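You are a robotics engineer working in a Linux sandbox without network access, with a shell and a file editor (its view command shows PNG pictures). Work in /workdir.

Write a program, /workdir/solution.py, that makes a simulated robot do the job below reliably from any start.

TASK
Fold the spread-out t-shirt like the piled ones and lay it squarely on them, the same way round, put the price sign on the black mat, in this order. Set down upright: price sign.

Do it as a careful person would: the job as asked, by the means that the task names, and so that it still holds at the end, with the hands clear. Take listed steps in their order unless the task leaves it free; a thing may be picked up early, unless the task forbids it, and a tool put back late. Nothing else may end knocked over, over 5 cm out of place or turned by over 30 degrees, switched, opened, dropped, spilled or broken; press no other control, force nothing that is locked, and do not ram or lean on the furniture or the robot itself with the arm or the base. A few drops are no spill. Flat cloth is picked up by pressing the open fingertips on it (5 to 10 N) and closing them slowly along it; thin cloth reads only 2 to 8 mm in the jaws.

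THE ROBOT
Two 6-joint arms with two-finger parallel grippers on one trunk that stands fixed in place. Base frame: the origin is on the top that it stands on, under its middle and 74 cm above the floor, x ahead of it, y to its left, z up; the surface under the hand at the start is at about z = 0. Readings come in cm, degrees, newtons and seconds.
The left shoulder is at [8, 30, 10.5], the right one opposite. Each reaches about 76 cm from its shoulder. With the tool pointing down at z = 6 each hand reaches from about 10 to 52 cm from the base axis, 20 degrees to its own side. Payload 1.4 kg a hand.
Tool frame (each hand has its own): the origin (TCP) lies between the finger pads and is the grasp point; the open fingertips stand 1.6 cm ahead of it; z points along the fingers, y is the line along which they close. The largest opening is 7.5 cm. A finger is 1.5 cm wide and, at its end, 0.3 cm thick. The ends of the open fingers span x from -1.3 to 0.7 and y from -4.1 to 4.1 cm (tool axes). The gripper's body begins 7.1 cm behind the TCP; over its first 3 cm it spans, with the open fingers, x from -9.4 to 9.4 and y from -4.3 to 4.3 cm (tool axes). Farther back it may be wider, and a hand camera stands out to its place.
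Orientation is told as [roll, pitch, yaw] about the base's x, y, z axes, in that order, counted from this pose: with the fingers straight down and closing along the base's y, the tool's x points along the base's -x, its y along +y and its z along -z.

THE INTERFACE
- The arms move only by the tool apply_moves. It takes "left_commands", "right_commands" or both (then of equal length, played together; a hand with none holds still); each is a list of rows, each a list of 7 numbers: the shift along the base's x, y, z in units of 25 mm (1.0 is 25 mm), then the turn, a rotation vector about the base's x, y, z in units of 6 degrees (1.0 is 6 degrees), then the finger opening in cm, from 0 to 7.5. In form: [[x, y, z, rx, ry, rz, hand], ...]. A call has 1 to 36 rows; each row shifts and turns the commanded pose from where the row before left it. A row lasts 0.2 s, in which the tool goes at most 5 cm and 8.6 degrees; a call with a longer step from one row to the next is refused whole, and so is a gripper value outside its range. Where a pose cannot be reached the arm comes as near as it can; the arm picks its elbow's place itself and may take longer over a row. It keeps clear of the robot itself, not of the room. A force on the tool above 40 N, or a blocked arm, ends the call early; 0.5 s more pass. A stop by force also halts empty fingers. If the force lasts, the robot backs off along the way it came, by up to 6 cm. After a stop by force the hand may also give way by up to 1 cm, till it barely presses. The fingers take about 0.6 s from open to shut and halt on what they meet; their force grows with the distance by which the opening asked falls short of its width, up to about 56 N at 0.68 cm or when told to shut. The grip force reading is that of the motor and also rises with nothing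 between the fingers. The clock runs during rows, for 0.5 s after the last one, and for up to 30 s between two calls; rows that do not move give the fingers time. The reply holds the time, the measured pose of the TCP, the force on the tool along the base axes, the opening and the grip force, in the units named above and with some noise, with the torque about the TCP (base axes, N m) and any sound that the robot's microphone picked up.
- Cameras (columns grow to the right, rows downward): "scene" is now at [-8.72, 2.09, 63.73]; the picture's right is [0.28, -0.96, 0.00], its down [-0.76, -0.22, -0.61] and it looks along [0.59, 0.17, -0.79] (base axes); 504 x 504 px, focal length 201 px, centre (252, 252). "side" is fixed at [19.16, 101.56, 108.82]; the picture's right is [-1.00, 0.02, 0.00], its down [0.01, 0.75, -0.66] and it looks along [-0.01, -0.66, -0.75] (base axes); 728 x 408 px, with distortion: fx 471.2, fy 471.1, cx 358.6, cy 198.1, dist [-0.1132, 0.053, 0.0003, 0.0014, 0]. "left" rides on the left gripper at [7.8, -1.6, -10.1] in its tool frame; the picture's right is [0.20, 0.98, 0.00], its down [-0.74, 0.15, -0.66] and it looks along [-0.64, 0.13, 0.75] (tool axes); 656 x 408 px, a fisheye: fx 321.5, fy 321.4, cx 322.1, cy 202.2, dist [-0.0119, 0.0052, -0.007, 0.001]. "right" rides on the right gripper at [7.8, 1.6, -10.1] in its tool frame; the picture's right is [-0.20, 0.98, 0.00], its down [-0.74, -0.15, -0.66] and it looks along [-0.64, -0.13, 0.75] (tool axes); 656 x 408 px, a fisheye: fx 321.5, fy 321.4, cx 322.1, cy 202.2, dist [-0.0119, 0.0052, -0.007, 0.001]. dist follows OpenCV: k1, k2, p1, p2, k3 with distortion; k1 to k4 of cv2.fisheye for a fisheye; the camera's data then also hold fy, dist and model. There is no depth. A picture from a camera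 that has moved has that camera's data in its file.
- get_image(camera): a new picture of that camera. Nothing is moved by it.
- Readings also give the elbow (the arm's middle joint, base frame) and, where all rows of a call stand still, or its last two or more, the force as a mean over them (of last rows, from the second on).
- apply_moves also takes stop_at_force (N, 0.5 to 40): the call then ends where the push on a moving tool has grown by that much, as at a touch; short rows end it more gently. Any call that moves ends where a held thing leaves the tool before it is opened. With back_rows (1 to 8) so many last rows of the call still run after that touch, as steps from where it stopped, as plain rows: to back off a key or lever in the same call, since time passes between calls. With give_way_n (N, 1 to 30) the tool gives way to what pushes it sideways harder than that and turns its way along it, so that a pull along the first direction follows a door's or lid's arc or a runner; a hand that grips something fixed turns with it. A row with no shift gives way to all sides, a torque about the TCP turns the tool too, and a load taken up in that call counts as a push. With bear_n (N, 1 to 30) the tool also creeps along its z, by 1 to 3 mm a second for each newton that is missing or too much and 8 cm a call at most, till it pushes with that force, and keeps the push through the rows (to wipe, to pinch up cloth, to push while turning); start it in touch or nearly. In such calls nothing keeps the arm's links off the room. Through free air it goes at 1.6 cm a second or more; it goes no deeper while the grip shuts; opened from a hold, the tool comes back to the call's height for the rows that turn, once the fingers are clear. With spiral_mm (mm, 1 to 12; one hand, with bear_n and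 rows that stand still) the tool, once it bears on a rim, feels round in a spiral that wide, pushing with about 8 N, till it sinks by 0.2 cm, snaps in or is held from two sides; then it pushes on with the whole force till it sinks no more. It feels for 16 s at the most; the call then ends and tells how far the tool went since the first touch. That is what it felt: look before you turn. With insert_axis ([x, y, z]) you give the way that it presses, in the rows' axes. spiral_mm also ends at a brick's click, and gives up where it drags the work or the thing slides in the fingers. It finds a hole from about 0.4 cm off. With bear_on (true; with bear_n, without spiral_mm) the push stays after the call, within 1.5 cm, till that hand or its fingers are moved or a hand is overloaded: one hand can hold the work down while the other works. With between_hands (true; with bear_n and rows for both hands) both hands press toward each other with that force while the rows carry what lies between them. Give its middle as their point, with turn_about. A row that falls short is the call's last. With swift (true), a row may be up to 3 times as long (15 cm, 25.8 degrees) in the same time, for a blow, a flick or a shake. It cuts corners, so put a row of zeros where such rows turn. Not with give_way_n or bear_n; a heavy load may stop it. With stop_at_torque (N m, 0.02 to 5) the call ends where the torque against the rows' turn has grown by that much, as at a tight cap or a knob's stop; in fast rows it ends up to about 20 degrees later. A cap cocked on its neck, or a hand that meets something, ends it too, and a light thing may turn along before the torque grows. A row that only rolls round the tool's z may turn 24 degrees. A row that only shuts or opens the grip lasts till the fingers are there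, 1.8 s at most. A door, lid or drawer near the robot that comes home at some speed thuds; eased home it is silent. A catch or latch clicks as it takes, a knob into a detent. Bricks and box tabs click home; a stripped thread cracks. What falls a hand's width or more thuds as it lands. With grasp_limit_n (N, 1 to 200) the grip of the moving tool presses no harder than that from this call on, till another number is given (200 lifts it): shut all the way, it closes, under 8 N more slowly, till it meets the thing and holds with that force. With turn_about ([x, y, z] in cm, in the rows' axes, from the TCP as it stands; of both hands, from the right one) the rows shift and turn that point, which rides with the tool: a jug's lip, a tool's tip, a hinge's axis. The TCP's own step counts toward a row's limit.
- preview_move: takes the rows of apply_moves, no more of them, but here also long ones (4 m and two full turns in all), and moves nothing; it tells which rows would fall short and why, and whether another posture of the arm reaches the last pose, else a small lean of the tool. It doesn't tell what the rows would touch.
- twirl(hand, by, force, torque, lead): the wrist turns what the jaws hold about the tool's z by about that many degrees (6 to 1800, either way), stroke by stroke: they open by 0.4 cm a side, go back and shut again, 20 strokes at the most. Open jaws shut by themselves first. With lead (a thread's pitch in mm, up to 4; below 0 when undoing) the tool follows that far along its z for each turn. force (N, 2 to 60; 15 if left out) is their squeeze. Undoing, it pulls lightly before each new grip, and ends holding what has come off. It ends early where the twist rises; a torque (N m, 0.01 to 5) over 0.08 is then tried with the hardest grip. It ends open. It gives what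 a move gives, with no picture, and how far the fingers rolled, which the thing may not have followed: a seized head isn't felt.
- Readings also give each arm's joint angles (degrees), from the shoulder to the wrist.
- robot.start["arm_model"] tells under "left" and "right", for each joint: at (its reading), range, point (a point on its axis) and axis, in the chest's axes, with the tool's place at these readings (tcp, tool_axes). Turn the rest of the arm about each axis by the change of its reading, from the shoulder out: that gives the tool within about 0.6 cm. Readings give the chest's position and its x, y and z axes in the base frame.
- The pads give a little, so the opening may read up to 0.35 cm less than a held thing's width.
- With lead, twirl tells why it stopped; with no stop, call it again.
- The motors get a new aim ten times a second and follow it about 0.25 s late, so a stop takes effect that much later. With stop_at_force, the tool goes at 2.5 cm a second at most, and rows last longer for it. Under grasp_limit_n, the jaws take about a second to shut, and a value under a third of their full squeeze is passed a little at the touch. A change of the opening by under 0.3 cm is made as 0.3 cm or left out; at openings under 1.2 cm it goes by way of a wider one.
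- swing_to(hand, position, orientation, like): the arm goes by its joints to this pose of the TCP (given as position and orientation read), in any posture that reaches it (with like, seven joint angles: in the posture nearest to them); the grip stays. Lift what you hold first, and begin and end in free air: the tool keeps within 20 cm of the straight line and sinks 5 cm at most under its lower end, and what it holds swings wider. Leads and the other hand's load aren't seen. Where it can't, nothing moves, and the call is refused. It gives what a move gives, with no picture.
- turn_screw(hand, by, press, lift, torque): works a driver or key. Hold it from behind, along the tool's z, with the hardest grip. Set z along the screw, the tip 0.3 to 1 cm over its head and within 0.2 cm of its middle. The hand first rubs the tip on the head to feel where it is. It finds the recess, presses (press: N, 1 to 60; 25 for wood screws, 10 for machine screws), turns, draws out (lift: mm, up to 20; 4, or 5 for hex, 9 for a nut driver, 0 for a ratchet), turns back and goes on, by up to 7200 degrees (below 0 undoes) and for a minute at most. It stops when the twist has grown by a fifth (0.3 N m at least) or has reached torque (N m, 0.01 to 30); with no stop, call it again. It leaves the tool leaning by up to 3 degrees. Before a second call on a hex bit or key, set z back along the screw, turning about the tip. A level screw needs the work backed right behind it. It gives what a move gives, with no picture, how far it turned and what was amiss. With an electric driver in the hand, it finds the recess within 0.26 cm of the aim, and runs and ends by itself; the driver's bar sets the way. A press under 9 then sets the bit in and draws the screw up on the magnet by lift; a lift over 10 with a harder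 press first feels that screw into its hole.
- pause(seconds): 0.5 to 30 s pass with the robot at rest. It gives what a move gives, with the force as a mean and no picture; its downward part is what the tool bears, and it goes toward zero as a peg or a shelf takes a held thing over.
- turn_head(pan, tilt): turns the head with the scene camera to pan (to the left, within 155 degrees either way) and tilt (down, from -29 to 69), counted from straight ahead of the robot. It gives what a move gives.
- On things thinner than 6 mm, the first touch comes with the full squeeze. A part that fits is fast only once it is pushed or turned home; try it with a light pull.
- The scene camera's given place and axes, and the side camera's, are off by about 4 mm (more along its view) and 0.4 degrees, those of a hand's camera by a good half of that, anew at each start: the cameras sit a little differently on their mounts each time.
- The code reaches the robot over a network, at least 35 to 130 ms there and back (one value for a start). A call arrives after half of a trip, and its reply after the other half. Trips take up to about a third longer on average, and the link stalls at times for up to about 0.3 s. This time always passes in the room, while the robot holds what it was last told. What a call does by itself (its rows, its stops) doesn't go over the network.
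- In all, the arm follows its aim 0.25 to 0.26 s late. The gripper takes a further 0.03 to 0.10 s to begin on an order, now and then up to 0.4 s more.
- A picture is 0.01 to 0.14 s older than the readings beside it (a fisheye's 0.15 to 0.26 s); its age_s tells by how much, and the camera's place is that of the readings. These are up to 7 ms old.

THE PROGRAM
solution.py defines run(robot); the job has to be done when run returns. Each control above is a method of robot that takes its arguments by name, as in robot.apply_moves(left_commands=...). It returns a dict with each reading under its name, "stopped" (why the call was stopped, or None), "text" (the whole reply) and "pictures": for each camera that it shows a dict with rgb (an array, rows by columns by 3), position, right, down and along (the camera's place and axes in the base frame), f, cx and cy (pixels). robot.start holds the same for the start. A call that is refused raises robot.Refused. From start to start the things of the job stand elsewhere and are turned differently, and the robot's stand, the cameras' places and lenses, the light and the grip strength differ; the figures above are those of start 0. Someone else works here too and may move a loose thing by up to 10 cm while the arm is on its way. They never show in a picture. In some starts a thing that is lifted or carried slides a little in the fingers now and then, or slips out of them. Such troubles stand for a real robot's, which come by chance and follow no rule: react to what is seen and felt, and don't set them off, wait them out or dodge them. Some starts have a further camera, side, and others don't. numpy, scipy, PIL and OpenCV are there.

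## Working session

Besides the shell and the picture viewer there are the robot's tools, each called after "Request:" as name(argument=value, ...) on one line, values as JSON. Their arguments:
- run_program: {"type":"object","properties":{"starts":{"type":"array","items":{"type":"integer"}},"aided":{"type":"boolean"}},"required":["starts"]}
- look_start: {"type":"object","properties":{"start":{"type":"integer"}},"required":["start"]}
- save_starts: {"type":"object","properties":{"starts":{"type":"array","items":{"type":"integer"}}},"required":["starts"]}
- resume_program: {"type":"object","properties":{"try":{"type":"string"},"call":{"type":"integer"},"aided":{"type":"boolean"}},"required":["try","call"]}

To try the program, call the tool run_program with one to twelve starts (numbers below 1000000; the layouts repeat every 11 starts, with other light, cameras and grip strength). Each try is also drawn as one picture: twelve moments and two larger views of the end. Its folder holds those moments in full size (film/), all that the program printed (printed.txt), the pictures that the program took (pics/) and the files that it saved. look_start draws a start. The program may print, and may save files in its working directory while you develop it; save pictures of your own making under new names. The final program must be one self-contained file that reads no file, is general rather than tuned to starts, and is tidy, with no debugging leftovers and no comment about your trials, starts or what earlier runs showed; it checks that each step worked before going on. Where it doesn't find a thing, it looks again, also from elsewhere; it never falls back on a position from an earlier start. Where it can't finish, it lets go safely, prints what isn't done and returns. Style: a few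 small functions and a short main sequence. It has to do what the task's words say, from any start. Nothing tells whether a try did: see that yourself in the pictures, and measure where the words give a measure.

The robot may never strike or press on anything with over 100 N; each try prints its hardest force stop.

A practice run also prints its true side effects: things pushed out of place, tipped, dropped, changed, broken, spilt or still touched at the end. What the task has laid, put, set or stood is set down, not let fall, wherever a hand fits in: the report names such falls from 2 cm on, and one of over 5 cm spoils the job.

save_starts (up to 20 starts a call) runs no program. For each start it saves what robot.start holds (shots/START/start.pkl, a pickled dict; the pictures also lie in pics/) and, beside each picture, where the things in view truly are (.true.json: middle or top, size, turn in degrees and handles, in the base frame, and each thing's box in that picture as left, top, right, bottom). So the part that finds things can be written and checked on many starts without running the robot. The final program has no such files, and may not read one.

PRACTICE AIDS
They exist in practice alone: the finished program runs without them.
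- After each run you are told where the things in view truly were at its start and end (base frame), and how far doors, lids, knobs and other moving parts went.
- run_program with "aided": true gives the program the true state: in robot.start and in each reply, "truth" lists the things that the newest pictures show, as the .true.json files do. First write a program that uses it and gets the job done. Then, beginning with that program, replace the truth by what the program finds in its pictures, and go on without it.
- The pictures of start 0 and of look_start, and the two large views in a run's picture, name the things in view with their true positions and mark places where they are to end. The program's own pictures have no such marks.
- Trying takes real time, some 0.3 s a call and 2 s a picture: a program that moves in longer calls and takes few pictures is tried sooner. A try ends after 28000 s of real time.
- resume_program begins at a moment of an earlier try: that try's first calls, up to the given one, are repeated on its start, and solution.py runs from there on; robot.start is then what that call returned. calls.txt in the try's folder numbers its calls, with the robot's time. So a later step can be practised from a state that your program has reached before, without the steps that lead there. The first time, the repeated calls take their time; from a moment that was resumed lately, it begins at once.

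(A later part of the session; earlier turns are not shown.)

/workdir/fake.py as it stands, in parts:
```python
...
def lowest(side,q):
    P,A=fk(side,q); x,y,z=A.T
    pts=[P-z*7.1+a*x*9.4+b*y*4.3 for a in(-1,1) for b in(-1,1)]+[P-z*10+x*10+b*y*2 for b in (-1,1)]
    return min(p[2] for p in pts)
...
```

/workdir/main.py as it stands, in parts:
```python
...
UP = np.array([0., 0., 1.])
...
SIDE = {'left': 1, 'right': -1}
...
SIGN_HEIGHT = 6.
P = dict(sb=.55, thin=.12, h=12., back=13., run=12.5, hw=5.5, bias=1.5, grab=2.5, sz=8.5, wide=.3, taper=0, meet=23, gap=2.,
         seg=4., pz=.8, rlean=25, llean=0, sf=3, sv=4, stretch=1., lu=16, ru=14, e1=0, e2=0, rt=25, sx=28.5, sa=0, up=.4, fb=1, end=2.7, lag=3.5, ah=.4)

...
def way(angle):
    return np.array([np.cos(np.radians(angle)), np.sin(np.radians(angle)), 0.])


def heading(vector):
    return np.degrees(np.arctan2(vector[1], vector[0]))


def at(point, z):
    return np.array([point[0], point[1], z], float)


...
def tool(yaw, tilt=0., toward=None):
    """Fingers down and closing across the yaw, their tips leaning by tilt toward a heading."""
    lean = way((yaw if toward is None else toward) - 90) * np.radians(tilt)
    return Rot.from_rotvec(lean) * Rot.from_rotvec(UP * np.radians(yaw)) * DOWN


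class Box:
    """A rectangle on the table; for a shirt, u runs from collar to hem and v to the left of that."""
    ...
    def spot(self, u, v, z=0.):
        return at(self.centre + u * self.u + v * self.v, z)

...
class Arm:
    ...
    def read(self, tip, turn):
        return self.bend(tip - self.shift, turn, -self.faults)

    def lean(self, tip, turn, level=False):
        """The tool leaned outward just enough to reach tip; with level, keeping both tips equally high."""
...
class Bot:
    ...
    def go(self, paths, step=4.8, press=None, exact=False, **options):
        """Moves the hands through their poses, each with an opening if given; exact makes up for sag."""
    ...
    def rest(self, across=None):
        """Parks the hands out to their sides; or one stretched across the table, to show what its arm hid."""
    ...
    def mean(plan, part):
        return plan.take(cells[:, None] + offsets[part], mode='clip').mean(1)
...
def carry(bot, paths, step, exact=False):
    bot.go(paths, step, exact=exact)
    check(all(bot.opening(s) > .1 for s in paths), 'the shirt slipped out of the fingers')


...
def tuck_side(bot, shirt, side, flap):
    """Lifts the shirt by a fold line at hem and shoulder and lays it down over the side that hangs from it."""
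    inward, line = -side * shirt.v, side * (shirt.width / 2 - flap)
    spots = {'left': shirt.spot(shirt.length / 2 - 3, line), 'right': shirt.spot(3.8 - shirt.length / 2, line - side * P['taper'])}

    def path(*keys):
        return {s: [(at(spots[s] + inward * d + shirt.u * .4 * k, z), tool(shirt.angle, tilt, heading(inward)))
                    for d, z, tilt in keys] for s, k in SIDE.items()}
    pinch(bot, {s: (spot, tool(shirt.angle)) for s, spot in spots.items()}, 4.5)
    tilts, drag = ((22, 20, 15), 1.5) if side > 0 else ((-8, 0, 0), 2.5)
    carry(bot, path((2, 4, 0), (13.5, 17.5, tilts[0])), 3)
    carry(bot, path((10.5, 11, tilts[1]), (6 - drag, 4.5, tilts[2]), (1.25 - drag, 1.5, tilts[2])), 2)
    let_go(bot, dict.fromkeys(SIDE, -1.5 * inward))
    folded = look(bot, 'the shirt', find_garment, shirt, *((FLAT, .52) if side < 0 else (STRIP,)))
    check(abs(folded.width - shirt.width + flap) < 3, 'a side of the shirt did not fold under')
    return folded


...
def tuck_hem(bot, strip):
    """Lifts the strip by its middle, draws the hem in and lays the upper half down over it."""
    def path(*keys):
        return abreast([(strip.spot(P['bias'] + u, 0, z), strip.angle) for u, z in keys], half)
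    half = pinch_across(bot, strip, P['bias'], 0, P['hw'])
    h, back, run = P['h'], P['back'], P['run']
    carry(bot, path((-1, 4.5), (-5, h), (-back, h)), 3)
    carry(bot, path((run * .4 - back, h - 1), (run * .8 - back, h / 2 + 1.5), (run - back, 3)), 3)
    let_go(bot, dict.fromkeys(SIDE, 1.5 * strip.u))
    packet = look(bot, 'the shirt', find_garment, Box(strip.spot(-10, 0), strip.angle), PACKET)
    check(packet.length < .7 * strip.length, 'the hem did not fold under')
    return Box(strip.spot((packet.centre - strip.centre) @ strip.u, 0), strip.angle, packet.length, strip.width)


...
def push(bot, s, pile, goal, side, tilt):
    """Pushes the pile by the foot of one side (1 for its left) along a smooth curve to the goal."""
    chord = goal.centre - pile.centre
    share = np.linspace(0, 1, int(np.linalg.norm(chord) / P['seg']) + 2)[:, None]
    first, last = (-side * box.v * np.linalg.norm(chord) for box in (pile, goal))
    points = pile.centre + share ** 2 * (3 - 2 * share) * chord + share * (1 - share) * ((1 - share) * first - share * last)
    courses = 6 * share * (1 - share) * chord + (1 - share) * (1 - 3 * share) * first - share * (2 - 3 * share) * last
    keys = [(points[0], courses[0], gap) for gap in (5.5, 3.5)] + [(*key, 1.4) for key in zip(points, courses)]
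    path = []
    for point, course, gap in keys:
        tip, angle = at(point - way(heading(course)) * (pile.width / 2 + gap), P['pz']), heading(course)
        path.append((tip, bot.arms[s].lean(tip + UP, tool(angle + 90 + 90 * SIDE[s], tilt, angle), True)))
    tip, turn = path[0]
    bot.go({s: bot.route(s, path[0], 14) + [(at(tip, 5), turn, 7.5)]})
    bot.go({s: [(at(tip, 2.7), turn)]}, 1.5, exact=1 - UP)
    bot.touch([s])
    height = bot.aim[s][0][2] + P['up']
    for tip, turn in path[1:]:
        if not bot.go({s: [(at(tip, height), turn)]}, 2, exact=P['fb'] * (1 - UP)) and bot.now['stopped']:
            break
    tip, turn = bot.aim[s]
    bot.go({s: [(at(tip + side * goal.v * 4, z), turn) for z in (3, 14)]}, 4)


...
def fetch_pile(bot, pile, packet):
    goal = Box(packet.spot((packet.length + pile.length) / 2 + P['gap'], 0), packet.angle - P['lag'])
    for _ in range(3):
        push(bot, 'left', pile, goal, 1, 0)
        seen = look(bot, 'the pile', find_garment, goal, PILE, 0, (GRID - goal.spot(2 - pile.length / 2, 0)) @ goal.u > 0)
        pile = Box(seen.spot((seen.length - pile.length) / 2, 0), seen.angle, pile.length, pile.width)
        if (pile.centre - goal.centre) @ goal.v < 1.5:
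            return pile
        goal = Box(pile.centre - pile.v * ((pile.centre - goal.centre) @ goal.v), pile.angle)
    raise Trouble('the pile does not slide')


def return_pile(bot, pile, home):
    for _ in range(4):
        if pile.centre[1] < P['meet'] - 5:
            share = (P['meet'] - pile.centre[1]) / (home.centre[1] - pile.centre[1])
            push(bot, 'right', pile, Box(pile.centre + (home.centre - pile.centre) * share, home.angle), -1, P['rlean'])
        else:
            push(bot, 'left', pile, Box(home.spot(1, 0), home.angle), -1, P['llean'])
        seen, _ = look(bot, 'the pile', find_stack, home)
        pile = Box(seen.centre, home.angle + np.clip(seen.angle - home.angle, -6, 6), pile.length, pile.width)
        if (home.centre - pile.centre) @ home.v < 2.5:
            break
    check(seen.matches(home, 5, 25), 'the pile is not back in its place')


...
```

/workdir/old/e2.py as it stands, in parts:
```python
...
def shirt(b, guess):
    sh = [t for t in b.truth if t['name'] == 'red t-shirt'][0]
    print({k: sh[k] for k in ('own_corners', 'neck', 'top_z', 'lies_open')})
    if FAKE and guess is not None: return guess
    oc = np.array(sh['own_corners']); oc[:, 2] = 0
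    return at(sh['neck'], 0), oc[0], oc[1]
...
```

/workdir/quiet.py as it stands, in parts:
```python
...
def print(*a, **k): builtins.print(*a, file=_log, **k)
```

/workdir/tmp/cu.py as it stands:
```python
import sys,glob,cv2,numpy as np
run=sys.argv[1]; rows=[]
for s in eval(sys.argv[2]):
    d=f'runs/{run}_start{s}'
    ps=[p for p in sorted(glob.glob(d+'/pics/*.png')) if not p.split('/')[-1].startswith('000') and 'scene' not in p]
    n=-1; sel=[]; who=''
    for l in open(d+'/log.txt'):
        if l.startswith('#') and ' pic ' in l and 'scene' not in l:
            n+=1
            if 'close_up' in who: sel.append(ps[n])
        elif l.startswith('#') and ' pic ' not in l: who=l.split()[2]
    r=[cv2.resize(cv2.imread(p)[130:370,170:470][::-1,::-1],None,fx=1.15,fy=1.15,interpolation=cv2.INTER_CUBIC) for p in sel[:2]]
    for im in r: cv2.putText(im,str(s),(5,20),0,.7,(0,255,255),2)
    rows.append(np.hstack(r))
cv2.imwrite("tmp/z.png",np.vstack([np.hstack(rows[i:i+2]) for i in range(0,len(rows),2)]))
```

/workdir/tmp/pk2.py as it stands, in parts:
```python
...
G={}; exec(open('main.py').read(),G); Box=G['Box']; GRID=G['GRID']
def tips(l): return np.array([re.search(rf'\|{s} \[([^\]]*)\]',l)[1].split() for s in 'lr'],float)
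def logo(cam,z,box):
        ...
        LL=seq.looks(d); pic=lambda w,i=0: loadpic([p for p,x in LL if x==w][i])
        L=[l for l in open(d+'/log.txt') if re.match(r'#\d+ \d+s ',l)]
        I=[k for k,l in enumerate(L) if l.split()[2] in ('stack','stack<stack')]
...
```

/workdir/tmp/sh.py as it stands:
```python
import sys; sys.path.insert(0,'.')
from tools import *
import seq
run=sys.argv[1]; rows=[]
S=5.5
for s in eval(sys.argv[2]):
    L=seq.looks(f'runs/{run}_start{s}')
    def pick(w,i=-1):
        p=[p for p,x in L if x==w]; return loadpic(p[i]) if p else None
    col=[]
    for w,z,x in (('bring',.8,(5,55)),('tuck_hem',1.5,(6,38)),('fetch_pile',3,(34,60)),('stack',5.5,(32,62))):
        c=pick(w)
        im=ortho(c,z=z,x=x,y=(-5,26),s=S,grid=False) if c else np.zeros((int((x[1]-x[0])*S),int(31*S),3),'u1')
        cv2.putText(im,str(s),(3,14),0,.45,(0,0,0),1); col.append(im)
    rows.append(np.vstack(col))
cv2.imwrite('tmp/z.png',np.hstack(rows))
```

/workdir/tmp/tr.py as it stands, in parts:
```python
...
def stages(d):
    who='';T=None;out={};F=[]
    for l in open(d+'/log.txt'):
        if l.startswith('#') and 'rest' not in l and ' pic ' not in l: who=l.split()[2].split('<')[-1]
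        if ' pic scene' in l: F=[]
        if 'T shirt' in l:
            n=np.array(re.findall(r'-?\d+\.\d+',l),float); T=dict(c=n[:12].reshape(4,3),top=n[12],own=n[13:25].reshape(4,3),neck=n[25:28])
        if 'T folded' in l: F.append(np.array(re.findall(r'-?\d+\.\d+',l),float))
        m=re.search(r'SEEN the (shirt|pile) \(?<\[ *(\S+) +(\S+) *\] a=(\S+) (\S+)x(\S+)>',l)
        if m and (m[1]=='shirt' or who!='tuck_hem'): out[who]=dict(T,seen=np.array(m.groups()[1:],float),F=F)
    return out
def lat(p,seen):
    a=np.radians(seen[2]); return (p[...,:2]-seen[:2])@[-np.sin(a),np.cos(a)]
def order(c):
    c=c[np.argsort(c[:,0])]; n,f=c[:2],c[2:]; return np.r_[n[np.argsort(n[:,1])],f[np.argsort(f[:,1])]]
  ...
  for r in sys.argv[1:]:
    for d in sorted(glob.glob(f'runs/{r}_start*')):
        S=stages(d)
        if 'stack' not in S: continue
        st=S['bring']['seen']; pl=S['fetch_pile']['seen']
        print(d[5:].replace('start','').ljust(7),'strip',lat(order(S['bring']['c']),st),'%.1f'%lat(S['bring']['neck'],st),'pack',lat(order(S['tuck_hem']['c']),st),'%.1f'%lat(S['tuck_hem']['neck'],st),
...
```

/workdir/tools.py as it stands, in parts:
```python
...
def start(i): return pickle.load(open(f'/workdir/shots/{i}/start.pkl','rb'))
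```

```bash
cd /workdir; cat > tmp/jq.py <<'E'
import sys; sys.path.insert(0,'.')
import numpy as np, fake, kin
src=open('main.py').read()+open('model.txt').read()
G={'__name__':'sol'}; exec(compile(src,'sol','exec'),G); Box=G['Box']
np.set_printoptions(precision=1,suppress=True,linewidth=200)
class F(fake.Fake):
    def apply_moves(s,**k):
        r=super().apply_moves(**k)
        for side in 'left','right':
            if side+'_commands' in k and s.P[side][2]<4.5:
                q=s.q[side]; P0,A0=kin.fk(side,q); J=[]
                for j in (0,1,3,4,5,6):
                    dq=q.copy(); dq[j]+=.01; P,A=kin.fk(side,dq); J.append(np.r_[(P-P0)/100,G['Rot'].from_matrix(A@A0.T).as_rotvec()]/np.radians(.01))
                W=np.linalg.inv(np.array(J))[:3]
                print(side,s.P[side],q[[0,1,3,4,5,6]],'N per Nm',np.linalg.norm(W,axis=0)[:4])
        return r
R=F(36,False); R.start.setdefault('arm_model',G['MODEL']); bot=G['Bot'](R); G['P'].update(eval(sys.argv[1]) if len(sys.argv)>1 else {})
bot.touch=lambda h: bot.aim.update({s:(G['at'](bot.aim[s][0],.4),bot.aim[s][1]) for s in h})
bot.rest()
G['push'](bot,'left',Box((43.8,52.7),1.7,22.3,17.4),Box((47,10),-5),1,0); bot.rest()
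G['push'](bot,'right',Box((47.5,10),-2,22.3,17.4),Box((46.4,23),1.7),-1,25); bot.rest()
G['push'](bot,'left',Box((48,23),-2,22.3,17.4),Box((44.8,52.7),1.7),-1,0)
E
python3 tmp/jq.py
```

```text
left [43.4 66.3  4.2] [-42.9  56.1  40.2  69.1 104.9  46.8] N per Nm [ 2.   8.5 16.9  8.9]
    !!! 5 rows err 0.4 left 3 | arms 53.6 upper upper 0 | self 17.3 motor upper left 3 | low 12.9
    !!! 13 rows err 0.4 left 9 | arms 53.7 upper upper 0 | self 8.6 cam upper left 12 | low 23.2
right [47.  -4.9  4.2] [ 28.4  41.8  66.2  58.7  68.6 -57.1] N per Nm [2.2 4.8 8.8 5.1]
right [47.7  8.9  4.5] [ 40.5  59.   36.7  60.1  70.2 -49.9] N per Nm [ 1.9  9.7 19.6 10.2]
right [46.7 11.9  4.3] [ 40.2  61.2  35.1  56.1  59.8 -44. ] N per Nm [ 1.9 10.4 21.  11. ]
    !!! 22 rows err 0.5 right 14 | arms 40.4 upper body 0 | self 8.6 cam upper left 1 | low 16.6
    !!! 24 rows err 0.5 left 21 | arms 45.6 body upper 21 | self 8.6 cam upper left 1 | low 15.5
    !!! 5 rows err 1.5 left 4 | arms 54.0 upper upper 1 | self 17.3 motor upper left 3 | low 15.2
```

```bash
cd /workdir; sed -i 's/s.P\[side\]\[2\]<4.5/s.P[side][2]<7/; s/^R=F(36,False)/import builtins; fake.print=lambda *a: None\nR=F(36,False)/' tmp/jq.py; python3 tmp/jq.py; python3 -c "
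from tools import start
print(start(36)['arm_model']['left']['range'], start(36)['left_position'])"
```

```text
left [43.3 66.3  6.5] [-42.9  53.4  40.4  69.7 104.8  46.2] N per Nm [ 2.   8.5 16.9  8.9]
left [43.4 66.3  4.2] [-42.9  56.1  40.2  69.1 104.9  46.8] N per Nm [ 2.   8.5 16.9  8.9]
left [43.5 64.5  4.6] [-42.3  58.6  34.   76.8 102.1  48.3] N per Nm [ 2.  11.  22.1 11.5]
left [43.5 62.5  4.7] [-41.9  59.6  32.   81.2  98.4  49.3] N per Nm [ 2.  12.1 24.5 12.7]
left [43.3 58.9  4.7] [-42.   58.3  35.5  85.2  89.9  52. ] N per Nm [ 2.  10.2 20.5 10.7]
left [43.3 55.   4.7] [-38.5  49.   52.7  78.3  90.   57.3] N per Nm [ 2.1  6.  11.6  6.3]
left [43.6 51.1  4.7] [-34.5  42.2  64.6  73.2  90.   62.4] N per Nm [2.2 4.9 9.  5.1]
left [43.9 47.2  4.7] [-29.9  37.5  72.5  70.   90.   67.5] N per Nm [2.3 4.4 7.9 4.6]
left [44.5 43.3  4.7] [-25.   34.2  77.8  68.   90.   72.5] N per Nm [2.4 4.2 7.3 4.4]
left [45.1 39.4  4.7] [-19.7  32.1  81.1  66.8  90.   77.2] N per Nm [2.4 4.1 7.  4.3]
left [45.7 35.6  4.7] [-14.2  31.1  82.6  66.3  90.   81.5] N per Nm [2.5 4.1 6.9 4.3]
left [46.3 31.7  4.7] [-8.6 31.1 82.6 66.3 90.  85.2] N per Nm [2.5 4.1 6.9 4.3]
left [46.9 27.9  4.7] [-3.1 32.  81.2 66.8 90.  88.4] N per Nm [2.4 4.1 7.  4.3]
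left [47.5 24.   4.7] [ 2.3 33.7 78.5 67.7 90.  90.8] N per Nm [2.4 4.2 7.2 4.4]
left [47.9 20.1  4.7] [ 7.5 36.2 74.6 69.2 90.  92.5] N per Nm [2.3 4.3 7.7 4.5]
right [47.  -4.9  6.5] [ 28.4  41.6  61.3  63.8  68.6 -57.1] N per Nm [2.2 5.1 9.6 5.5]
right [47.  -4.9  4.2] [ 28.4  41.8  66.2  58.7  68.6 -57.1] N per Nm [2.2 4.8 8.8 5.1]
right [47.1 -2.9  4.6] [ 30.5  44.5  60.9  60.6  69.1 -54.9] N per Nm [2.1 5.2 9.7 5.5]
right [47.1 -0.8  4.6] [ 32.6  47.8  55.1  62.3  69.6 -52.8] N per Nm [ 2.1  5.7 11.   6.1]
right [48.2  2.5  4.5] [ 34.7  59.9  32.8  73.1  68.6 -56.9] N per Nm [ 1.9 11.6 23.4 12.2]
right [48.3  5.7  4.5] [ 37.4  59.1  35.3  66.   68.9 -55. ] N per Nm [ 1.9 10.4 20.8 10.9]
right [47.7  8.9  4.5] [ 40.5  59.   36.7  60.1  70.2 -49.9] N per Nm [ 1.9  9.7 19.6 10.2]
right [46.7 11.9  4.3] [ 40.2  61.2  35.1  56.1  59.8 -44. ] N per Nm [ 1.9 10.4 21.  11. ]
left [47.5  8.8  6.6] [ 31.8  55.7  36.1  88.   90.  -60.3] N per Nm [ 2.1 10.  20.1 10.5]
left [47.6 10.8  7. ] [ 29.7  52.   42.   86.   90.  -62.3] N per Nm [ 2.1  8.  15.9  8.4]
left [47.6 12.9  7. ] [ 27.4  48.2  48.9  82.9  90.  -64.6] N per Nm [ 2.1  6.6 12.8  6.9]
left [48.4 16.6  7. ] [ 22.6  46.2  52.4  81.4  90.  -64.8] N per Nm [ 2.2  6.1 11.7  6.3]
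left [48.7 20.4  7. ] [ 17.9  43.7  56.8  79.5  90.  -66.1] N per Nm [ 2.2  5.5 10.6  5.8]
left [48.7 24.2  7. ] [ 13.3  40.8  61.7  77.5  90.  -68.5] N per Nm [2.2 5.1 9.5 5.3]
left [48.3 27.9  7. ] [  8.5  38.   66.5  75.6  90.  -72.2] N per Nm [2.3 4.8 8.7 5. ]
left [47.6 31.6  7. ] [  3.7  35.2  70.9  73.9  90.  -77.1] N per Nm [2.4 4.5 8.1 4.7]
left [46.9 35.3  7. ] [ -1.2  32.8  74.8  72.4  90.  -83.4] N per Nm [2.4 4.3 7.6 4.5]
left [46.  38.9  7. ] [ -6.4  30.8  77.8  71.3  90.  -91. ] N per Nm [2.5 4.2 7.3 4.4]
left [45.1 42.6  7. ] [ -11.8   29.5   79.9   70.6   90.  -100.1] N per Nm [2.5 4.1 7.1 4.3]
[[-148.0, 173.0], [-88.0, 118.0], [0.0, 0.0], [2.0, 175.0], [-88.0, 88.0], [2.0, 178.0], [-118.0, 118.0]] [39.71, 29.38, 11.42]
```

```bash
cd /workdir; python3 tmp/sh.py 037 "[33,38,41,43,46,48]"; cp tmp/z.png tmp/z1.png; python3 tmp/cu.py 037 "[33,38,41,43,46,48]"; python3 tmp/tr.py 037
```

```text
037_33  strip [-6.9  8.4 -8.2 10.2] -0.0 pack [-7.8  9.8 -7.8  8.8] 1.1 pile a-0.1 v0.3 stack [-11.5   9.1  -7.9   9.1] -0.1
037_35  strip [-6.4  8.9 -8.1  9.2] -0.8 pack [-7.9  9.5 -8.   8.6] -0.2 pile a-0.7 v0.4 stack [-10.    9.1  -7.8   8.3] -0.7
037_38  strip [-8.3  9.1 -9.1  9.2] -0.2 pack [-7.  11.1 -8.8  9.1] 1.6 pile a0.0 v0.3 stack [-11.1  11.7  -8.3   8.6] 0.8
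037_40  strip [-8.3  8.8 -8.3  9.9] 0.2 pack [-7.5 10.3 -8.3  7.6] 1.2 pile a0.0 v0.6 stack [-8.5 10.1 -7.8  9. ] 0.7
037_41  strip [-5.2  8.2 -8.1 10.5] 0.1 pack [-6.9 10.1 -7.9  9.9] 1.5 pile a0.1 v0.2 stack [-9.7 10.6 -7.  10.5] 0.8
037_42  strip [-8.   9.3 -9.4  9. ] -0.0 pack [-8.1 10.2 -9.   7.4] 0.4 pile a0.5 v0.1 stack [-11.4   8.7  -8.5   7.8] -1.6
037_43  strip [-7.6  9.1 -8.7 10.6] 1.2 pack [-7.3 10.3 -7.9  8.5] 2.4 pile a0.8 v0.1 stack [-8.3 10.6 -7.5  9.6] 2.7
037_44  strip [-7.6  9.  -8.4  9.7] -0.3 pack [-6.1 10.5 -7.6  8.5] 1.7 pile a0.2 v0.2 stack [-8.6  8.9 -7.7  8. ] -0.9
037_46  strip [-7.9  9.7 -8.2 11. ] 1.0 pack [-6.6 11.9 -7.8  8.4] 3.1 pile a-1.2 v-0.1 stack [-10.9  10.4  -7.4   8.7] 1.6
037_47  strip [-9.4  8.  -8.6  9.1] 0.7 pack [-8.2 11.1 -8.1  8.7] 2.4 pile a5.3 v0.5 stack [-10.2   9.5  -7.7   9.2] 0.5
037_48  strip [-8.8  9.5 -9.  10.3] 0.1 pack [-6.4 12.1 -8.3  8.5] 2.8 pile a-0.4 v-0.0 stack [-10.   10.3  -9.4   8. ] 0.7
```

View /workdir/tmp/z1.png

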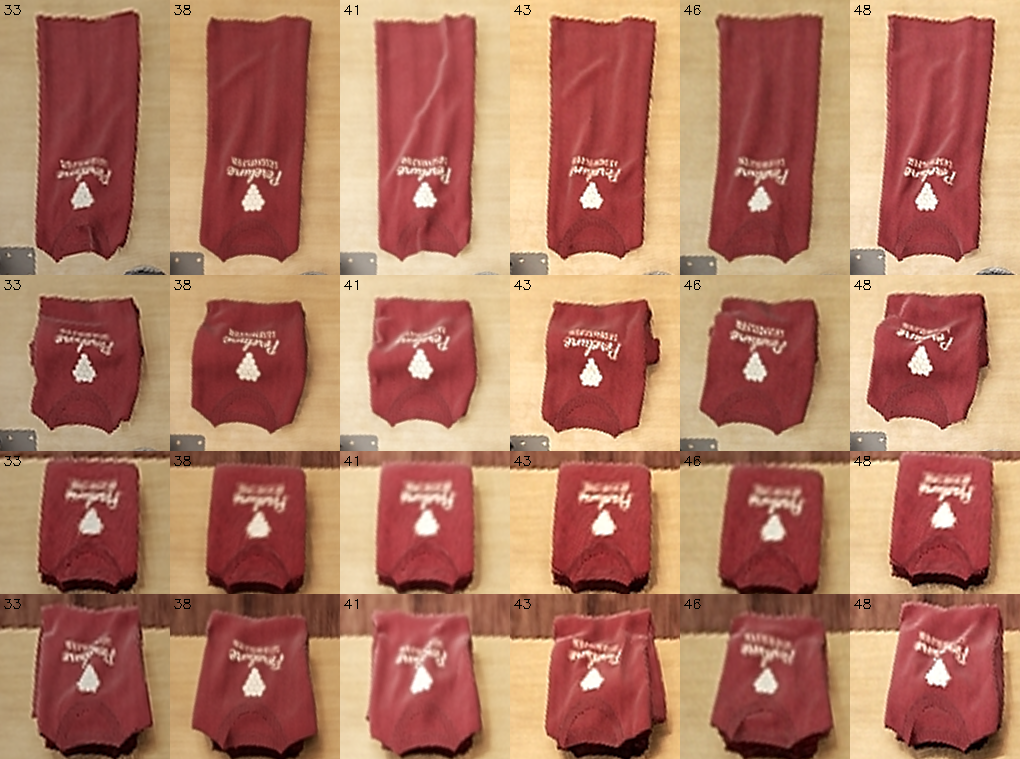

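View /workdir/tmp/z.png

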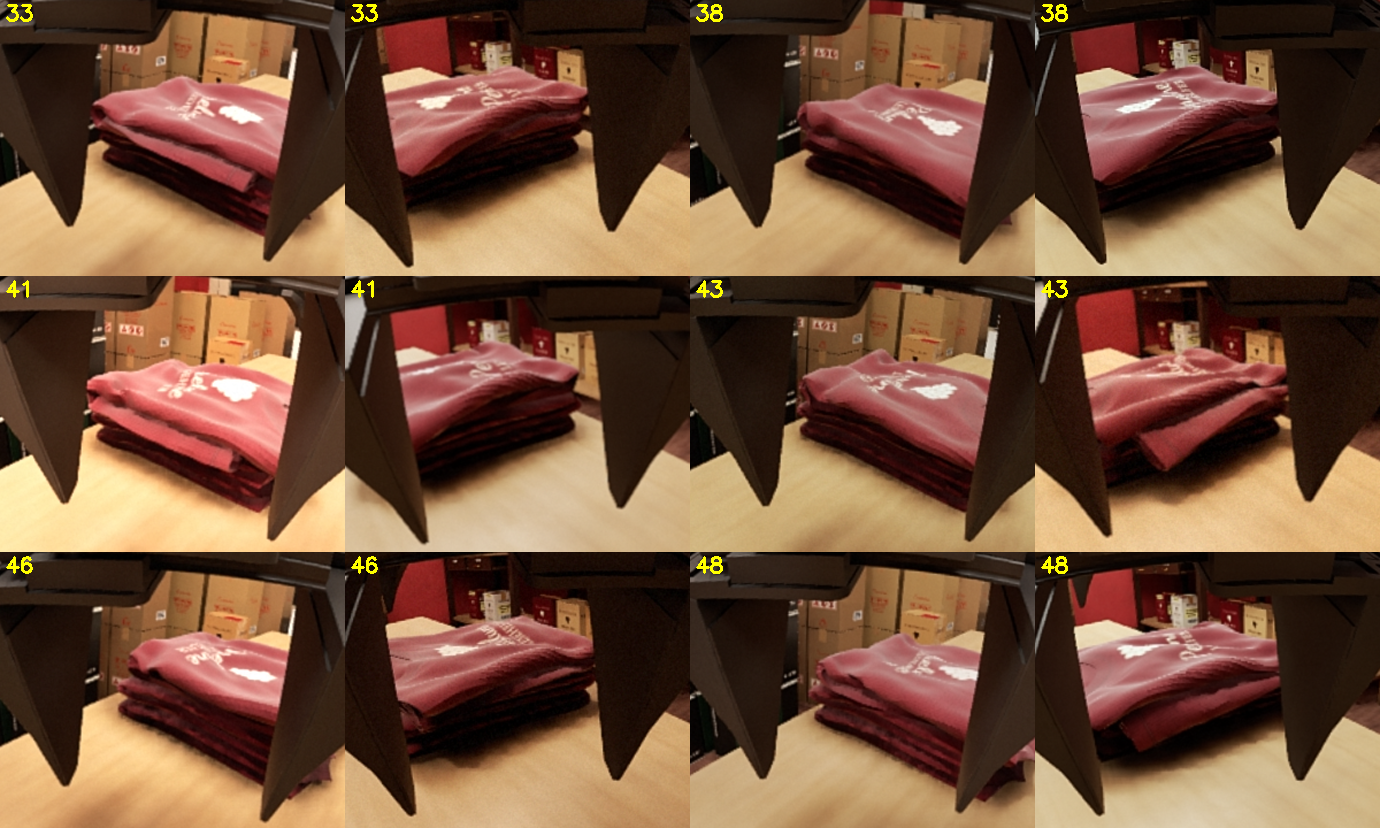

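```bash
cd /workdir; cat > tmp/ap.py <<'E'
import sys; sys.path.insert(0,'tmp')
from tr import *
def tips(l): return np.array([re.search(rf'\|{s} \[([^\]]*)\]',l)[1].split() for s in 'lr'],float)
X=[]
yaw=lambda t:-np.degrees(np.arctan2(t[0,0]-t[1,0],t[0,1]-t[1,1]))
for r in sys.argv[1:]:
    for d in sorted(glob.glob(f'runs/{r}_start*')):
        S=stages(d)
        if 'stack' not in S: continue
        L=[l for l in open(d+'/log.txt') if re.match(r'#\d+ \d+s ',l)]
        j=[k for k,l in enumerate(L) if l.split()[2]=='tuck_hem']
        try: p=tips(L[j[0]-1])
        except TypeError: continue
        T=[tips(L[k]) for k in j]; a=min(T,key=lambda t:t[:,0].mean()); e=T[-1]
        st=S['bring']['seen']; pl=S['fetch_pile']['seen']; B=S['bring']; K=S['tuck_hem']; Z=S['stack']
        kc=lat(order(K['c']),st); zc=lat(order(Z['c']),pl)
        neck=(lat(K['neck'],st)-lat(B['neck'],st))
        hem0,hem1,hem2=lat(B['own'][:2],st).mean(),lat(K['own'][:2],st).mean(),lat(Z['own'][:2],pl).mean()
        row=[1,yaw(p)-st[2],yaw(a)-st[2],yaw(e)-st[2],a[0,2]-a[1,2],lat(a.mean(0),st),neck,hem1-hem0,K['own'][0,0]-K['own'][1,0],hem2,lat(Z['neck'],pl),zc[1]-zc[0]]
        print(d[5:].replace('start','').ljust(7),np.array(row[1:6]),'neck %.1f hem %.1f hemx %.1f | stack hem %.1f neck %.1f w %.1f'%tuple(row[6:]))
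        X.append(row)
X=np.array(X); print(X.mean(0),X.std(0))
for k,n in (6,'neck'),(7,'hem'),(8,'hemx'),(9,'hem2'):
    w=np.linalg.lstsq(X[:,:6],X[:,k],rcond=None)[0]; print(n,np.round(w,2).tolist(),'%.2f -> %.2f'%(X[:,k].std(),(X[:,:6]@w-X[:,k]).std()))
E
python3 tmp/ap.py 033 034 035 037
```

```text
033_0   [-2.5 -0.8  1.5  1.6 -0. ] neck 0.2 hem 0.9 hemx 2.4 | stack hem -0.6 neck -0.5 w 18.8
033_1   [-2.2 -1.9  0.3  1.5 -0.5] neck 0.6 hem -1.1 hemx 0.7 | stack hem -0.1 neck -2.0 w 18.1
033_10  [-1.7 -1.8  1.4  2.1  0. ] neck 0.6 hem 0.3 hemx 1.3 | stack hem -1.9 neck -0.6 w 19.5
033_11  [-1.8 -1.6  0.3  1.6 -0.4] neck 0.9 hem 1.3 hemx 0.2 | stack hem -1.8 neck -2.0 w 19.4
033_2   [-1.7 -3.7  0.4  1.5 -0.1] neck 0.9 hem 0.1 hemx 1.5 | stack hem 0.5 neck -0.1 w 19.1
033_3   [-2.6 -1.8 -0.   1.4 -0.3] neck 0.5 hem 0.6 hemx 1.2 | stack hem 0.5 neck 0.7 w 20.1
033_4   [-2.5 -2.6 -0.1  1.6 -0.4] neck 1.0 hem 0.7 hemx 0.9 | stack hem -0.8 neck 0.7 w 19.6
033_5   [-4.2 -3.8  0.5  1.6 -0.3] neck 1.2 hem 0.5 hemx 0.8 | stack hem -2.4 neck -2.4 w 19.3
033_6   [-1.9 -1.7  2.1  1.6 -0.2] neck 0.1 hem 0.2 hemx 2.2 | stack hem -2.8 neck -2.4 w 20.9
033_8   [-4.2 -4.2  0.3  1.5 -0.1] neck 0.4 hem -0.3 hemx 1.9 | stack hem -0.2 neck -0.7 w 18.8
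033_9   [-2.7 -1.8  1.3  1.5 -0.4] neck 0.9 hem 1.5 hemx 3.0 | stack hem -1.5 neck -0.9 w 19.5
034_12  [-1.9 -3.9 -1.5  1.3 -0.4] neck -0.1 hem 0.6 hemx 1.5 | stack hem 1.6 neck 1.6 w 20.1
034_14  [-4.7 -3.1  0.1  1.8 -0.3] neck 0.6 hem -0.0 hemx 0.8 | stack hem 0.1 neck -1.1 w 18.4
034_15  [-1.5 -1.9  1.9  1.4 -0. ] neck 1.1 hem -0.3 hemx 0.4 | stack hem -0.9 neck -0.3 w 19.4
034_17  [-3.8 -3.9  0.4  1.7 -0.1] neck -0.3 hem 1.2 hemx 1.4 | stack hem 1.1 neck 1.1 w 18.7
034_20  [-4.1 -2.5  0.8  1.  -0.3] neck 0.3 hem 0.6 hemx 1.8 | stack hem -1.1 neck -0.8 w 20.3
034_21  [-1.  -3.  -1.6  1.9 -0. ] neck 1.4 hem -2.0 hemx -0.3 | stack hem -0.3 neck -1.0 w 19.3
034_22  [-1.6 -0.9 -1.1  1.   0.2] neck 0.9 hem 0.0 hemx 0.7 | stack hem 1.2 neck 1.9 w 19.6
034_7   [-2.8 -1.6  0.4  1.4 -0.2] neck 0.8 hem 0.4 hemx 1.6 | stack hem -1.7 neck -0.8 w 18.9
035_13  [-3.8 -5.  -2.1  1.6  0. ] neck 1.0 hem -0.1 hemx 0.5 | stack hem -0.1 neck 1.6 w 19.9
035_16  [-2.5  2.4  3.8  2.3 -0.1] neck 1.7 hem 0.7 hemx 0.8 | stack hem -1.2 neck -0.4 w 18.3
035_19  [-3.7 -2.7  0.8  1.4  0. ] neck 0.9 hem 0.6 hemx 1.1 | stack hem -1.3 neck -0.6 w 20.0
035_23  [-2.2 -3.  -0.5  1.3 -0.3] neck 0.5 hem 1.1 hemx 0.7 | stack hem 0.0 neck 1.3 w 19.2
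035_24  [-2.5 -1.6 -0.1  1.5 -0.1] neck 0.9 hem 0.3 hemx 0.6 | stack hem 0.4 neck 0.5 w 19.5
035_25  [-3.5 -2.5  0.5  1.8  0. ] neck 1.1 hem 2.1 hemx 1.2 | stack hem 1.0 neck 0.8 w 19.3
035_26  [-3.3 -4.2 -0.6  1.4 -0.4] neck 1.2 hem 0.0 hemx 0.6 | stack hem -1.4 neck 1.0 w 18.2
035_27  [-3.7 -2.1  0.3  1.5 -0.2] neck 1.3 hem -0.6 hemx -0.1 | stack hem -2.0 neck 0.7 w 18.3
035_28  [-2.9 -3.5 -0.2  1.6  0. ] neck 0.3 hem 0.0 hemx 2.2 | stack hem -1.2 neck -2.4 w 18.4
035_29  [-1.6 -0.   1.   1.1 -0.3] neck 0.5 hem 0.9 hemx 0.8 | stack hem -0.9 neck -0.6 w 16.5
035_30  [-3.6 -4.3 -1.1  1.6 -0.2] neck 1.3 hem 0.2 hemx 1.7 | stack hem -3.2 neck -3.3 w 17.4
035_4   [-4.7 -2.8  1.7  1.5 -0.3] neck 0.7 hem 0.7 hemx 0.0 | stack hem -0.0 neck -0.2 w 18.4
037_33  [-3.  -2.5 -0.6  1.6 -0.3] neck 1.2 hem 0.6 hemx 3.3 | stack hem -1.0 neck -0.1 w 20.6
037_35  [-3.7 -3.1  0.9  1.7 -0.4] neck 0.6 hem 0.9 hemx 2.0 | stack hem 0.5 neck -0.7 w 19.1
037_38  [-3.  -2.1  0.2  1.6 -0.1] neck 1.8 hem 1.3 hemx 2.5 | stack hem 0.5 neck 0.8 w 22.8
037_40  [-1.3 -0.8  0.8  1.6 -0.1] neck 1.0 hem 0.3 hemx 0.8 | stack hem -0.4 neck 0.7 w 18.7
037_41  [-2.3 -2.9 -0.5  1.5 -0.4] neck 1.3 hem 0.9 hemx 4.6 | stack hem 0.7 neck 0.8 w 20.3
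037_42  [-2.3 -4.8 -1.   1.5 -0.3] neck 0.4 hem 1.5 hemx 3.2 | stack hem -0.4 neck -1.6 w 20.1
037_43  [-0.7 -0.9  0.7  1.8 -0.4] neck 1.2 hem -1.6 hemx -1.6 | stack hem -1.8 neck 2.7 w 19.0
037_44  [-2.1 -4.3 -1.4  1.6 -0.3] neck 1.9 hem -1.7 hemx 0.7 | stack hem -3.1 neck -0.9 w 17.5
037_46  [-2.  -2.9 -0.8  1.5 -0.3] neck 2.1 hem 0.4 hemx 0.6 | stack hem -0.2 neck 1.6 w 21.3
037_47  [-3.6 -1.9  0.3  2.1 -0.1] neck 1.7 hem 1.1 hemx 1.3 | stack hem -0.9 neck 0.5 w 19.7
037_48  [-4.2 -1.5  1.   1.7 -0.1] neck 2.7 hem -0.3 hemx 0.7 | stack hem -2.4 neck 0.7 w 20.2
[ 1.  -2.8 -2.5  0.2  1.6 -0.2  0.9  0.3  1.2 -0.7 -0.2 19.3] [0.  1.  1.4 1.1 0.3 0.2 0.6 0.8 1.1 1.2 1.3 1.1]
neck [-0.28, -0.13, 0.24, -0.31, 0.94, -0.22] 0.59 -> 0.51
hem [0.53, -0.22, 0.02, 0.18, -0.51, -0.07] 0.84 -> 0.78
hemx [1.2, -0.04, -0.23, 0.2, -0.45, -0.18] 1.08 -> 1.04
hem2 [1.06, 0.0, 0.08, -0.26, -0.8, 1.15] 1.18 -> 1.12
```

```bash
cd /workdir; python3 - <<'E'
s=open('main.py').read()
def rep(a,b):
    global s
    assert s.count(a)==1,a
    s=s.replace(a,b)
rep('''    carry(bot, path((-1, 4.5), (-5, h), (-back, h)), 3)
''','''    carry(bot, path((-1, 4.5), (-5, h), (5 - back, h)), 3)
    carry(bot, path((-back, h)), 3, exact=True)
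''')
rep("'left': shirt.spot(shirt.length / 2 - 3, line), 'right': shirt.spot(3.8 - shirt.length / 2, line - side * P['taper'])","'left': shirt.spot(shirt.length / 2 - 3, line - side * P['taper']), 'right': shirt.spot(3.8 - shirt.length / 2, line)")
rep('''        path.append((tip, bot.arms[s].lean(tip + UP, tool(angle + 90 + 90 * SIDE[s], tilt, angle), True)))
''','''        spare = UP + way(heading(tip - bot.arms[s].foot)) * P['out']
        path.append((tip, bot.arms[s].lean(tip + spare, tool(angle + 90 + 90 * SIDE[s], tilt, angle), True)))
''')
rep('''    height = bot.aim[s][0][2] + P['up']
    for tip, turn in path[1:]:
        if not bot.go({s: [(at(tip, height), turn)]}, 2, exact=P['fb'] * (1 - UP)) and bot.now['stopped']:
            break
''','''    height, stops = bot.aim[s][0][2] + P['up'], 0
    for tip, turn in path[1:]:
        bot.go({s: [(at(tip, height + .4 * stops), turn)]}, P['ps'], exact=1 - UP)
        stops += bool(bot.now['stopped'])
        if stops > 2:
            break
''')
rep('''        if (pile.centre - goal.centre) @ goal.v < 1.5:
            return pile
        goal = Box(pile.centre - pile.v * ((pile.centre - goal.centre) @ goal.v), pile.angle)
''','''        short = (pile.centre - goal.centre) @ goal.v
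        if short < 1.5:
            return pile
        if short < 12:
            goal = Box(pile.spot(0, -short), pile.angle)
''')
rep("h=12., back=13., run=12.5","h=11.7, back=15.5, run=15.")
rep("wide=.3, taper=0","wide=.1, taper=.4")
rep("up=.4, fb=1,","up=.8, ps=1.3, out=1,")
rep("ah=.4","ah=.25")
open('main.py','w').write(s)
E
python3 tmp/jq.py | awk 'NR<7 || (NR>15 && NR<28)';  python3 chk.py 2 "dict()" v | grep -E "tuck_hem \||<<|time|return_pile .r" | cut -c1-160
```

```text
left [43.4 66.3  6.5] [-42.1  53.5  40.4  69.7 107.3  47. ] N per Nm [ 2.   8.5 16.8  8.9]
left [43.4 66.3  4.2] [-42.1  54.1  44.2  66.2 107.3  47.3] N per Nm [ 2.   7.5 14.8  7.9]
left [43.5 64.4  5. ] [-41.4  54.3  41.5  71.8 104.5  48.7] N per Nm [ 2.   8.2 16.2  8.6]
left [43.5 62.4  5. ] [-40.7  53.8  42.2  74.5 101.6  50. ] N per Nm [ 2.   8.  15.8  8.4]
left [43.2 58.8  5.1] [-42.1  54.1  42.3  80.6  89.8  52. ] N per Nm [ 2.   7.9 15.7  8.3]
left [43.3 55.   5.1] [-38.5  49.   51.7  79.2  90.   57.3] N per Nm [ 2.1  6.2 11.9  6.4]
right [47.  -4.9  6.5] [ 28.4  41.6  61.3  63.8  68.6 -57.1] N per Nm [2.2 5.1 9.6 5.5]
right [47.  -4.9  4.2] [ 28.4  41.8  66.2  58.7  68.6 -57.1] N per Nm [2.2 4.8 8.8 5.1]
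right [47.1 -2.9  5. ] [ 30.5  44.5  60.   61.5  69.1 -54.9] N per Nm [2.1 5.3 9.9 5.6]
right [47.1 -0.8  5. ] [ 32.6  47.8  54.1  63.2  69.6 -52.8] N per Nm [ 2.1  5.9 11.3  6.2]
right [48.2  2.5  4.9] [ 34.7  55.2  41.2  67.3  68.7 -56.1] N per Nm [ 2.   8.2 16.4  8.7]
right [48.3  5.7  4.9] [ 37.5  54.8  43.   60.4  69.  -54.2] N per Nm [ 1.9  7.8 15.4  8.2]
right [47.6  8.9  4.9] [ 40.6  54.9  44.1  54.6  70.4 -49.1] N per Nm [ 1.9  7.5 14.8  7.9]
right [46.7 11.8  4.7] [ 39.4  57.2  43.2  49.9  57.4 -43.4] N per Nm [ 1.9  7.7 15.3  8.2]
left [47.5  8.8  6.6] [ 31.8  55.7  36.1  88.   90.  -60.3] N per Nm [ 2.1 10.  20.1 10.5]
 7 rows err 0.0 left 6 | arms 1.9 motor upper 6 | self 5.2 cam mastfoot left 6 | low 10.7 << #34 34s take_sign<move_sign |l [ 10.2 -14.3   2. ] k-0 t0 F[
 4 rows err 0 | arms 1.9 motor upper 0 | self 99 | low 99.0 << #35 35s take_sign<move_sign |l [ 10.2 -14.3   2. ] k-0 t0 F[
 25 rows err 0.0 left 24 | arms 2.1 motor upper 0 | self 6.2 cam mastfoot left 0 | low 12.2 << #36 41s carry_sign<move_sign |l [29.5 21.8  5. ] k-0 t0 F[1 
 8 rows err 0.0 right 7 | arms 3.6 upper motor 7 | self 6.1 cam mastfoot right 7 | low 5.9 << #70 131s slide<bring |l [45.5  9.1  2. ] k-0 t0 F[1 0 0] g6.
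#73 143s pinch<pinch_across<tuck_hem |l [30.  16.9 13. ] k0 t32 F[1 0 0] g6.00 |r [30.   3.1 13. ] k-0 t18 F[1 0 0] g6.00
#74 144s pinch<pinch_across<tuck_hem |l [30.  16.9  4.5] k0 t32 F[1 0 0] g5.50 |r [30.   3.1  4.5] k0 t18 F[1 0 0] g5.50
#75 145s pinch<pinch_across<tuck_hem |l [30.  16.9  0.8] k0 t32 F[1 0 0] g5.50 |r [30.   3.1  0.8] k-0 t18 F[1 0 0] g5.50
#76 148s pinch<pinch_across<tuck_hem |l [30.  16.9  0.8] k0 t32 F[1 0 0] g5.50 |r [30.   3.1  0.8] k-0 t18 F[1 0 0] g5.50
#77 151s pinch<pinch_across<tuck_hem |l [30.  16.9  0.7] k0 t32 F[1 0 0] g0.30 |r [30.   3.1  0.7] k-0 t18 F[1 0 0] g0.30
#78 152s pinch<pinch_across<tuck_hem |l [30.  16.9  0.7] k0 t32 F[1 0 0] g0.30 |r [30.   3.1  0.7] k-0 t18 F[1 0 0] g0.30
#79 154s tuck_hem |l [19.5 17.5 12.7] k0 t32 F[1 0 0] g0.30 |r [19.5  2.5 12.7] k0 t18 F[1 0 0] g0.30
#80 155s tuck_hem |l [14.5 17.5 11.7] k0 t32 F[1 0 0] g0.30 |r [14.5  2.5 11.7] k-0 t18 F[1 0 0] g0.30
#81 157s tuck_hem |l [29.5 17.5  4. ] k0 t32 F[1 0 0] g0.30 |r [29.5  2.5  4. ] k0 t18 F[1 0 0] g0.30
#82 159s let_go<tuck_hem |l [31.  17.5 12. ] k0 t32 F[1 0 0] g2.50 |r [31.   2.5 12. ] k0 t18 F[1 0 0] g2.50
#83 164s rest<look<tuck_hem |l [15.  57.6 16. ] k0 t3 F[1 0 0] g2.50 |r [ 19.6 -55.6  16. ] k-0 t3 F[1 0 0] g2.50
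#113 222s push<return_pile |r [42.7 -4.2  6. ] k-0 t25 F[1 0 0] g7.50
#114 223s push<return_pile |r [42.7 -4.2  3.7] k-0 t25 F[1 0 0] g7.50
#115 225s touch<push<return_pile |r [42.7 -4.2  3.7] k-0 t25 F[1 0 0] g7.50
#116 226s push<return_pile |r [42.9 -2.2  4.5] k-0 t25 F[1 0 0] g7.50
#117 227s push<return_pile |r [43.  -0.1  4.5] k-0 t25 F[1 0 0] g7.50
#118 228s push<return_pile |r [43.6  3.1  4.5] k-0 t25 F[1 0 0] g7.50
#119 229s push<return_pile |r [43.8  6.3  4.5] k0 t25 F[1 0 0] g7.50
#120 230s push<return_pile |r [43.9  9.6  4.5] k0 t29 F[1 0 0] g7.50
#121 231s push<return_pile |r [43.8 12.9  4.5] k0 t35 F[1 0 0] g7.50
#122 233s push<return_pile |r [43.8  8.9 15. ] k-3 t38 F[1 0 0] g7.50
#154 297s rest |l [15.  57.6 16. ] k-0 t3 F[1 0 0] g7.50 |r [ 19.6 -55.6  16. ] k-0 t3 F[1 0 0] g7.5 time 297
```

```bash
cd /workdir; python3 - <<'E'
s=open('main.py').read()
def rep(a,b):
    global s
    assert s.count(a)==1,a
    s=s.replace(a,b)
rep('''            share = (P['meet'] - pile.centre[1]) / (home.centre[1] - pile.centre[1])
            push(bot, 'right', pile, Box(pile.centre + (home.centre - pile.centre) * share, home.angle), -1, P['rlean'])
''','''            push(bot, 'right', pile, Box(((pile.centre + home.centre)[0] / 2, P['meet']), home.angle), -1, P['rlean'])
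''')
rep("meet=23","meet=22.5")
open('main.py','w').write(s)
t=open('tmp/jq.py').read()
t=t.replace("'N per Nm'","'t %.0f low %.1f'%(np.degrees(np.arccos(-A0[2,2])),fake.lowest(side,q)-(P0+A0[:,2]*1.6)[2]),'N per Nm'").replace("Box((47.5,10),-2,22.3,17.4),Box((46.4,23),1.7)","Box((48.5,10),-2,22.3,17.4),Box((46.1,22.5),1.7)").replace("Box((48,23),-2","Box((47.5,22.5),-2").replace("<7:","<8:")
open('tmp/jq.py','w').write(t)
E
python3 tmp/jq.py | awk 'NR<7 || (NR>15 && NR<30)'
```

```text
left [43.4 66.3  6.5] [-42.1  53.5  40.4  69.7 107.3  47. ] t 24 low 4.1 N per Nm [ 2.   8.5 16.8  8.9]
left [43.4 66.3  4.2] [-42.1  54.1  44.2  66.2 107.3  47.3] t 23 low 4.3 N per Nm [ 2.   7.5 14.8  7.9]
left [43.5 64.4  5. ] [-41.4  54.3  41.5  71.8 104.5  48.7] t 19 low 5.2 N per Nm [ 2.   8.2 16.2  8.6]
left [43.5 62.4  5. ] [-40.7  53.8  42.2  74.5 101.6  50. ] t 15 low 6.0 N per Nm [ 2.   8.  15.8  8.4]
left [43.2 58.8  5.1] [-42.1  54.1  42.3  80.6  89.8  52. ] t 3 low 8.2 N per Nm [ 2.   7.9 15.7  8.3]
left [43.3 55.   5.1] [-38.5  49.   51.7  79.2  90.   57.3] t nan low 8.7 N per Nm [ 2.1  6.2 11.9  6.4]
right [48.  -4.9  6.5] [ 27.8  44.4  56.5  66.   68.5 -57.7] t 25 low 3.9 N per Nm [ 2.1  5.6 10.6  5.9]
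right [48.  -4.9  4.2] [ 27.8  44.4  61.8  60.7  68.5 -57.7] t 25 low 3.9 N per Nm [2.1 5.1 9.5 5.4]
right [48.1 -2.9  5. ] [ 29.9  47.3  55.1  63.9  69.  -55.6] t 25 low 3.9 N per Nm [ 2.1  5.7 11.   6.1]
right [48.1 -0.8  5. ] [ 31.9  50.9  48.5  66.   69.5 -53.4] t 25 low 3.9 N per Nm [ 2.   6.7 13.   7. ]
right [50.1  2.5  4.9] [ 33.4  56.   40.3  65.1  67.3 -62.5] t 29 low 2.7 N per Nm [ 2.   8.5 16.9  9. ]
right [50.1  5.7  4.9] [ 36.1  56.3  41.1  59.5  67.3 -62.7] t 32 low 1.9 N per Nm [ 1.9  8.3 16.4  8.7]
right [48.7  8.6  4.8] [ 39.5  55.3  43.9  54.1  68.8 -55.7] t 34 low 1.5 N per Nm [ 1.9  7.6 14.9  8. ]
right [46.4 11.4  4.7] [ 39.7  57.3  42.2  52.4  58.9 -44. ] t 41 low 0.4 N per Nm [ 1.9  8.  15.8  8.5]
left [47.   8.3  6.6] [ 32.6  55.5  36.5  88.   90.  -59.4] t nan low 8.7 N per Nm [ 2.1  9.8 19.7 10.3]
left [47.1 10.3  7.4] [ 30.5  51.5  42.   86.5  90.  -61.5] t nan low 8.7 N per Nm [ 2.1  8.  15.9  8.4]
left [47.1 12.4  7.4] [ 28.2  47.6  49.1  83.3  90.  -63.8] t nan low 8.7 N per Nm [ 2.1  6.6 12.8  6.9]
left [47.8 16.2  7.4] [ 23.4  44.9  53.8  81.3  90.  -64.6] t nan low 8.7 N per Nm [ 2.2  5.9 11.3  6.2]
left [48.1 20.   7.4] [ 18.7  42.   58.7  79.2  90.  -66.5] t nan low 8.7 N per Nm [ 2.2  5.4 10.1  5.6]
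left [48.1 23.8  7.4] [ 13.9  39.1  63.6  77.3  90.  -69.3] t nan low 8.7 N per Nm [2.3 5.  9.2 5.2]/workdir/tmp/jq.py:15: RuntimeWarning: invalid value encountered in arccos
  print(side,s.P[side],q[[0,1,3,4,5,6]],'t %.0f low %.1f'%(np.degrees(np.arccos(-A0[2,2])),fake.lowest(side,q)-(P0+A0[:,2]*1.6)[2]),'N per Nm',np.linalg.norm(W,axis=0)[:4])
```

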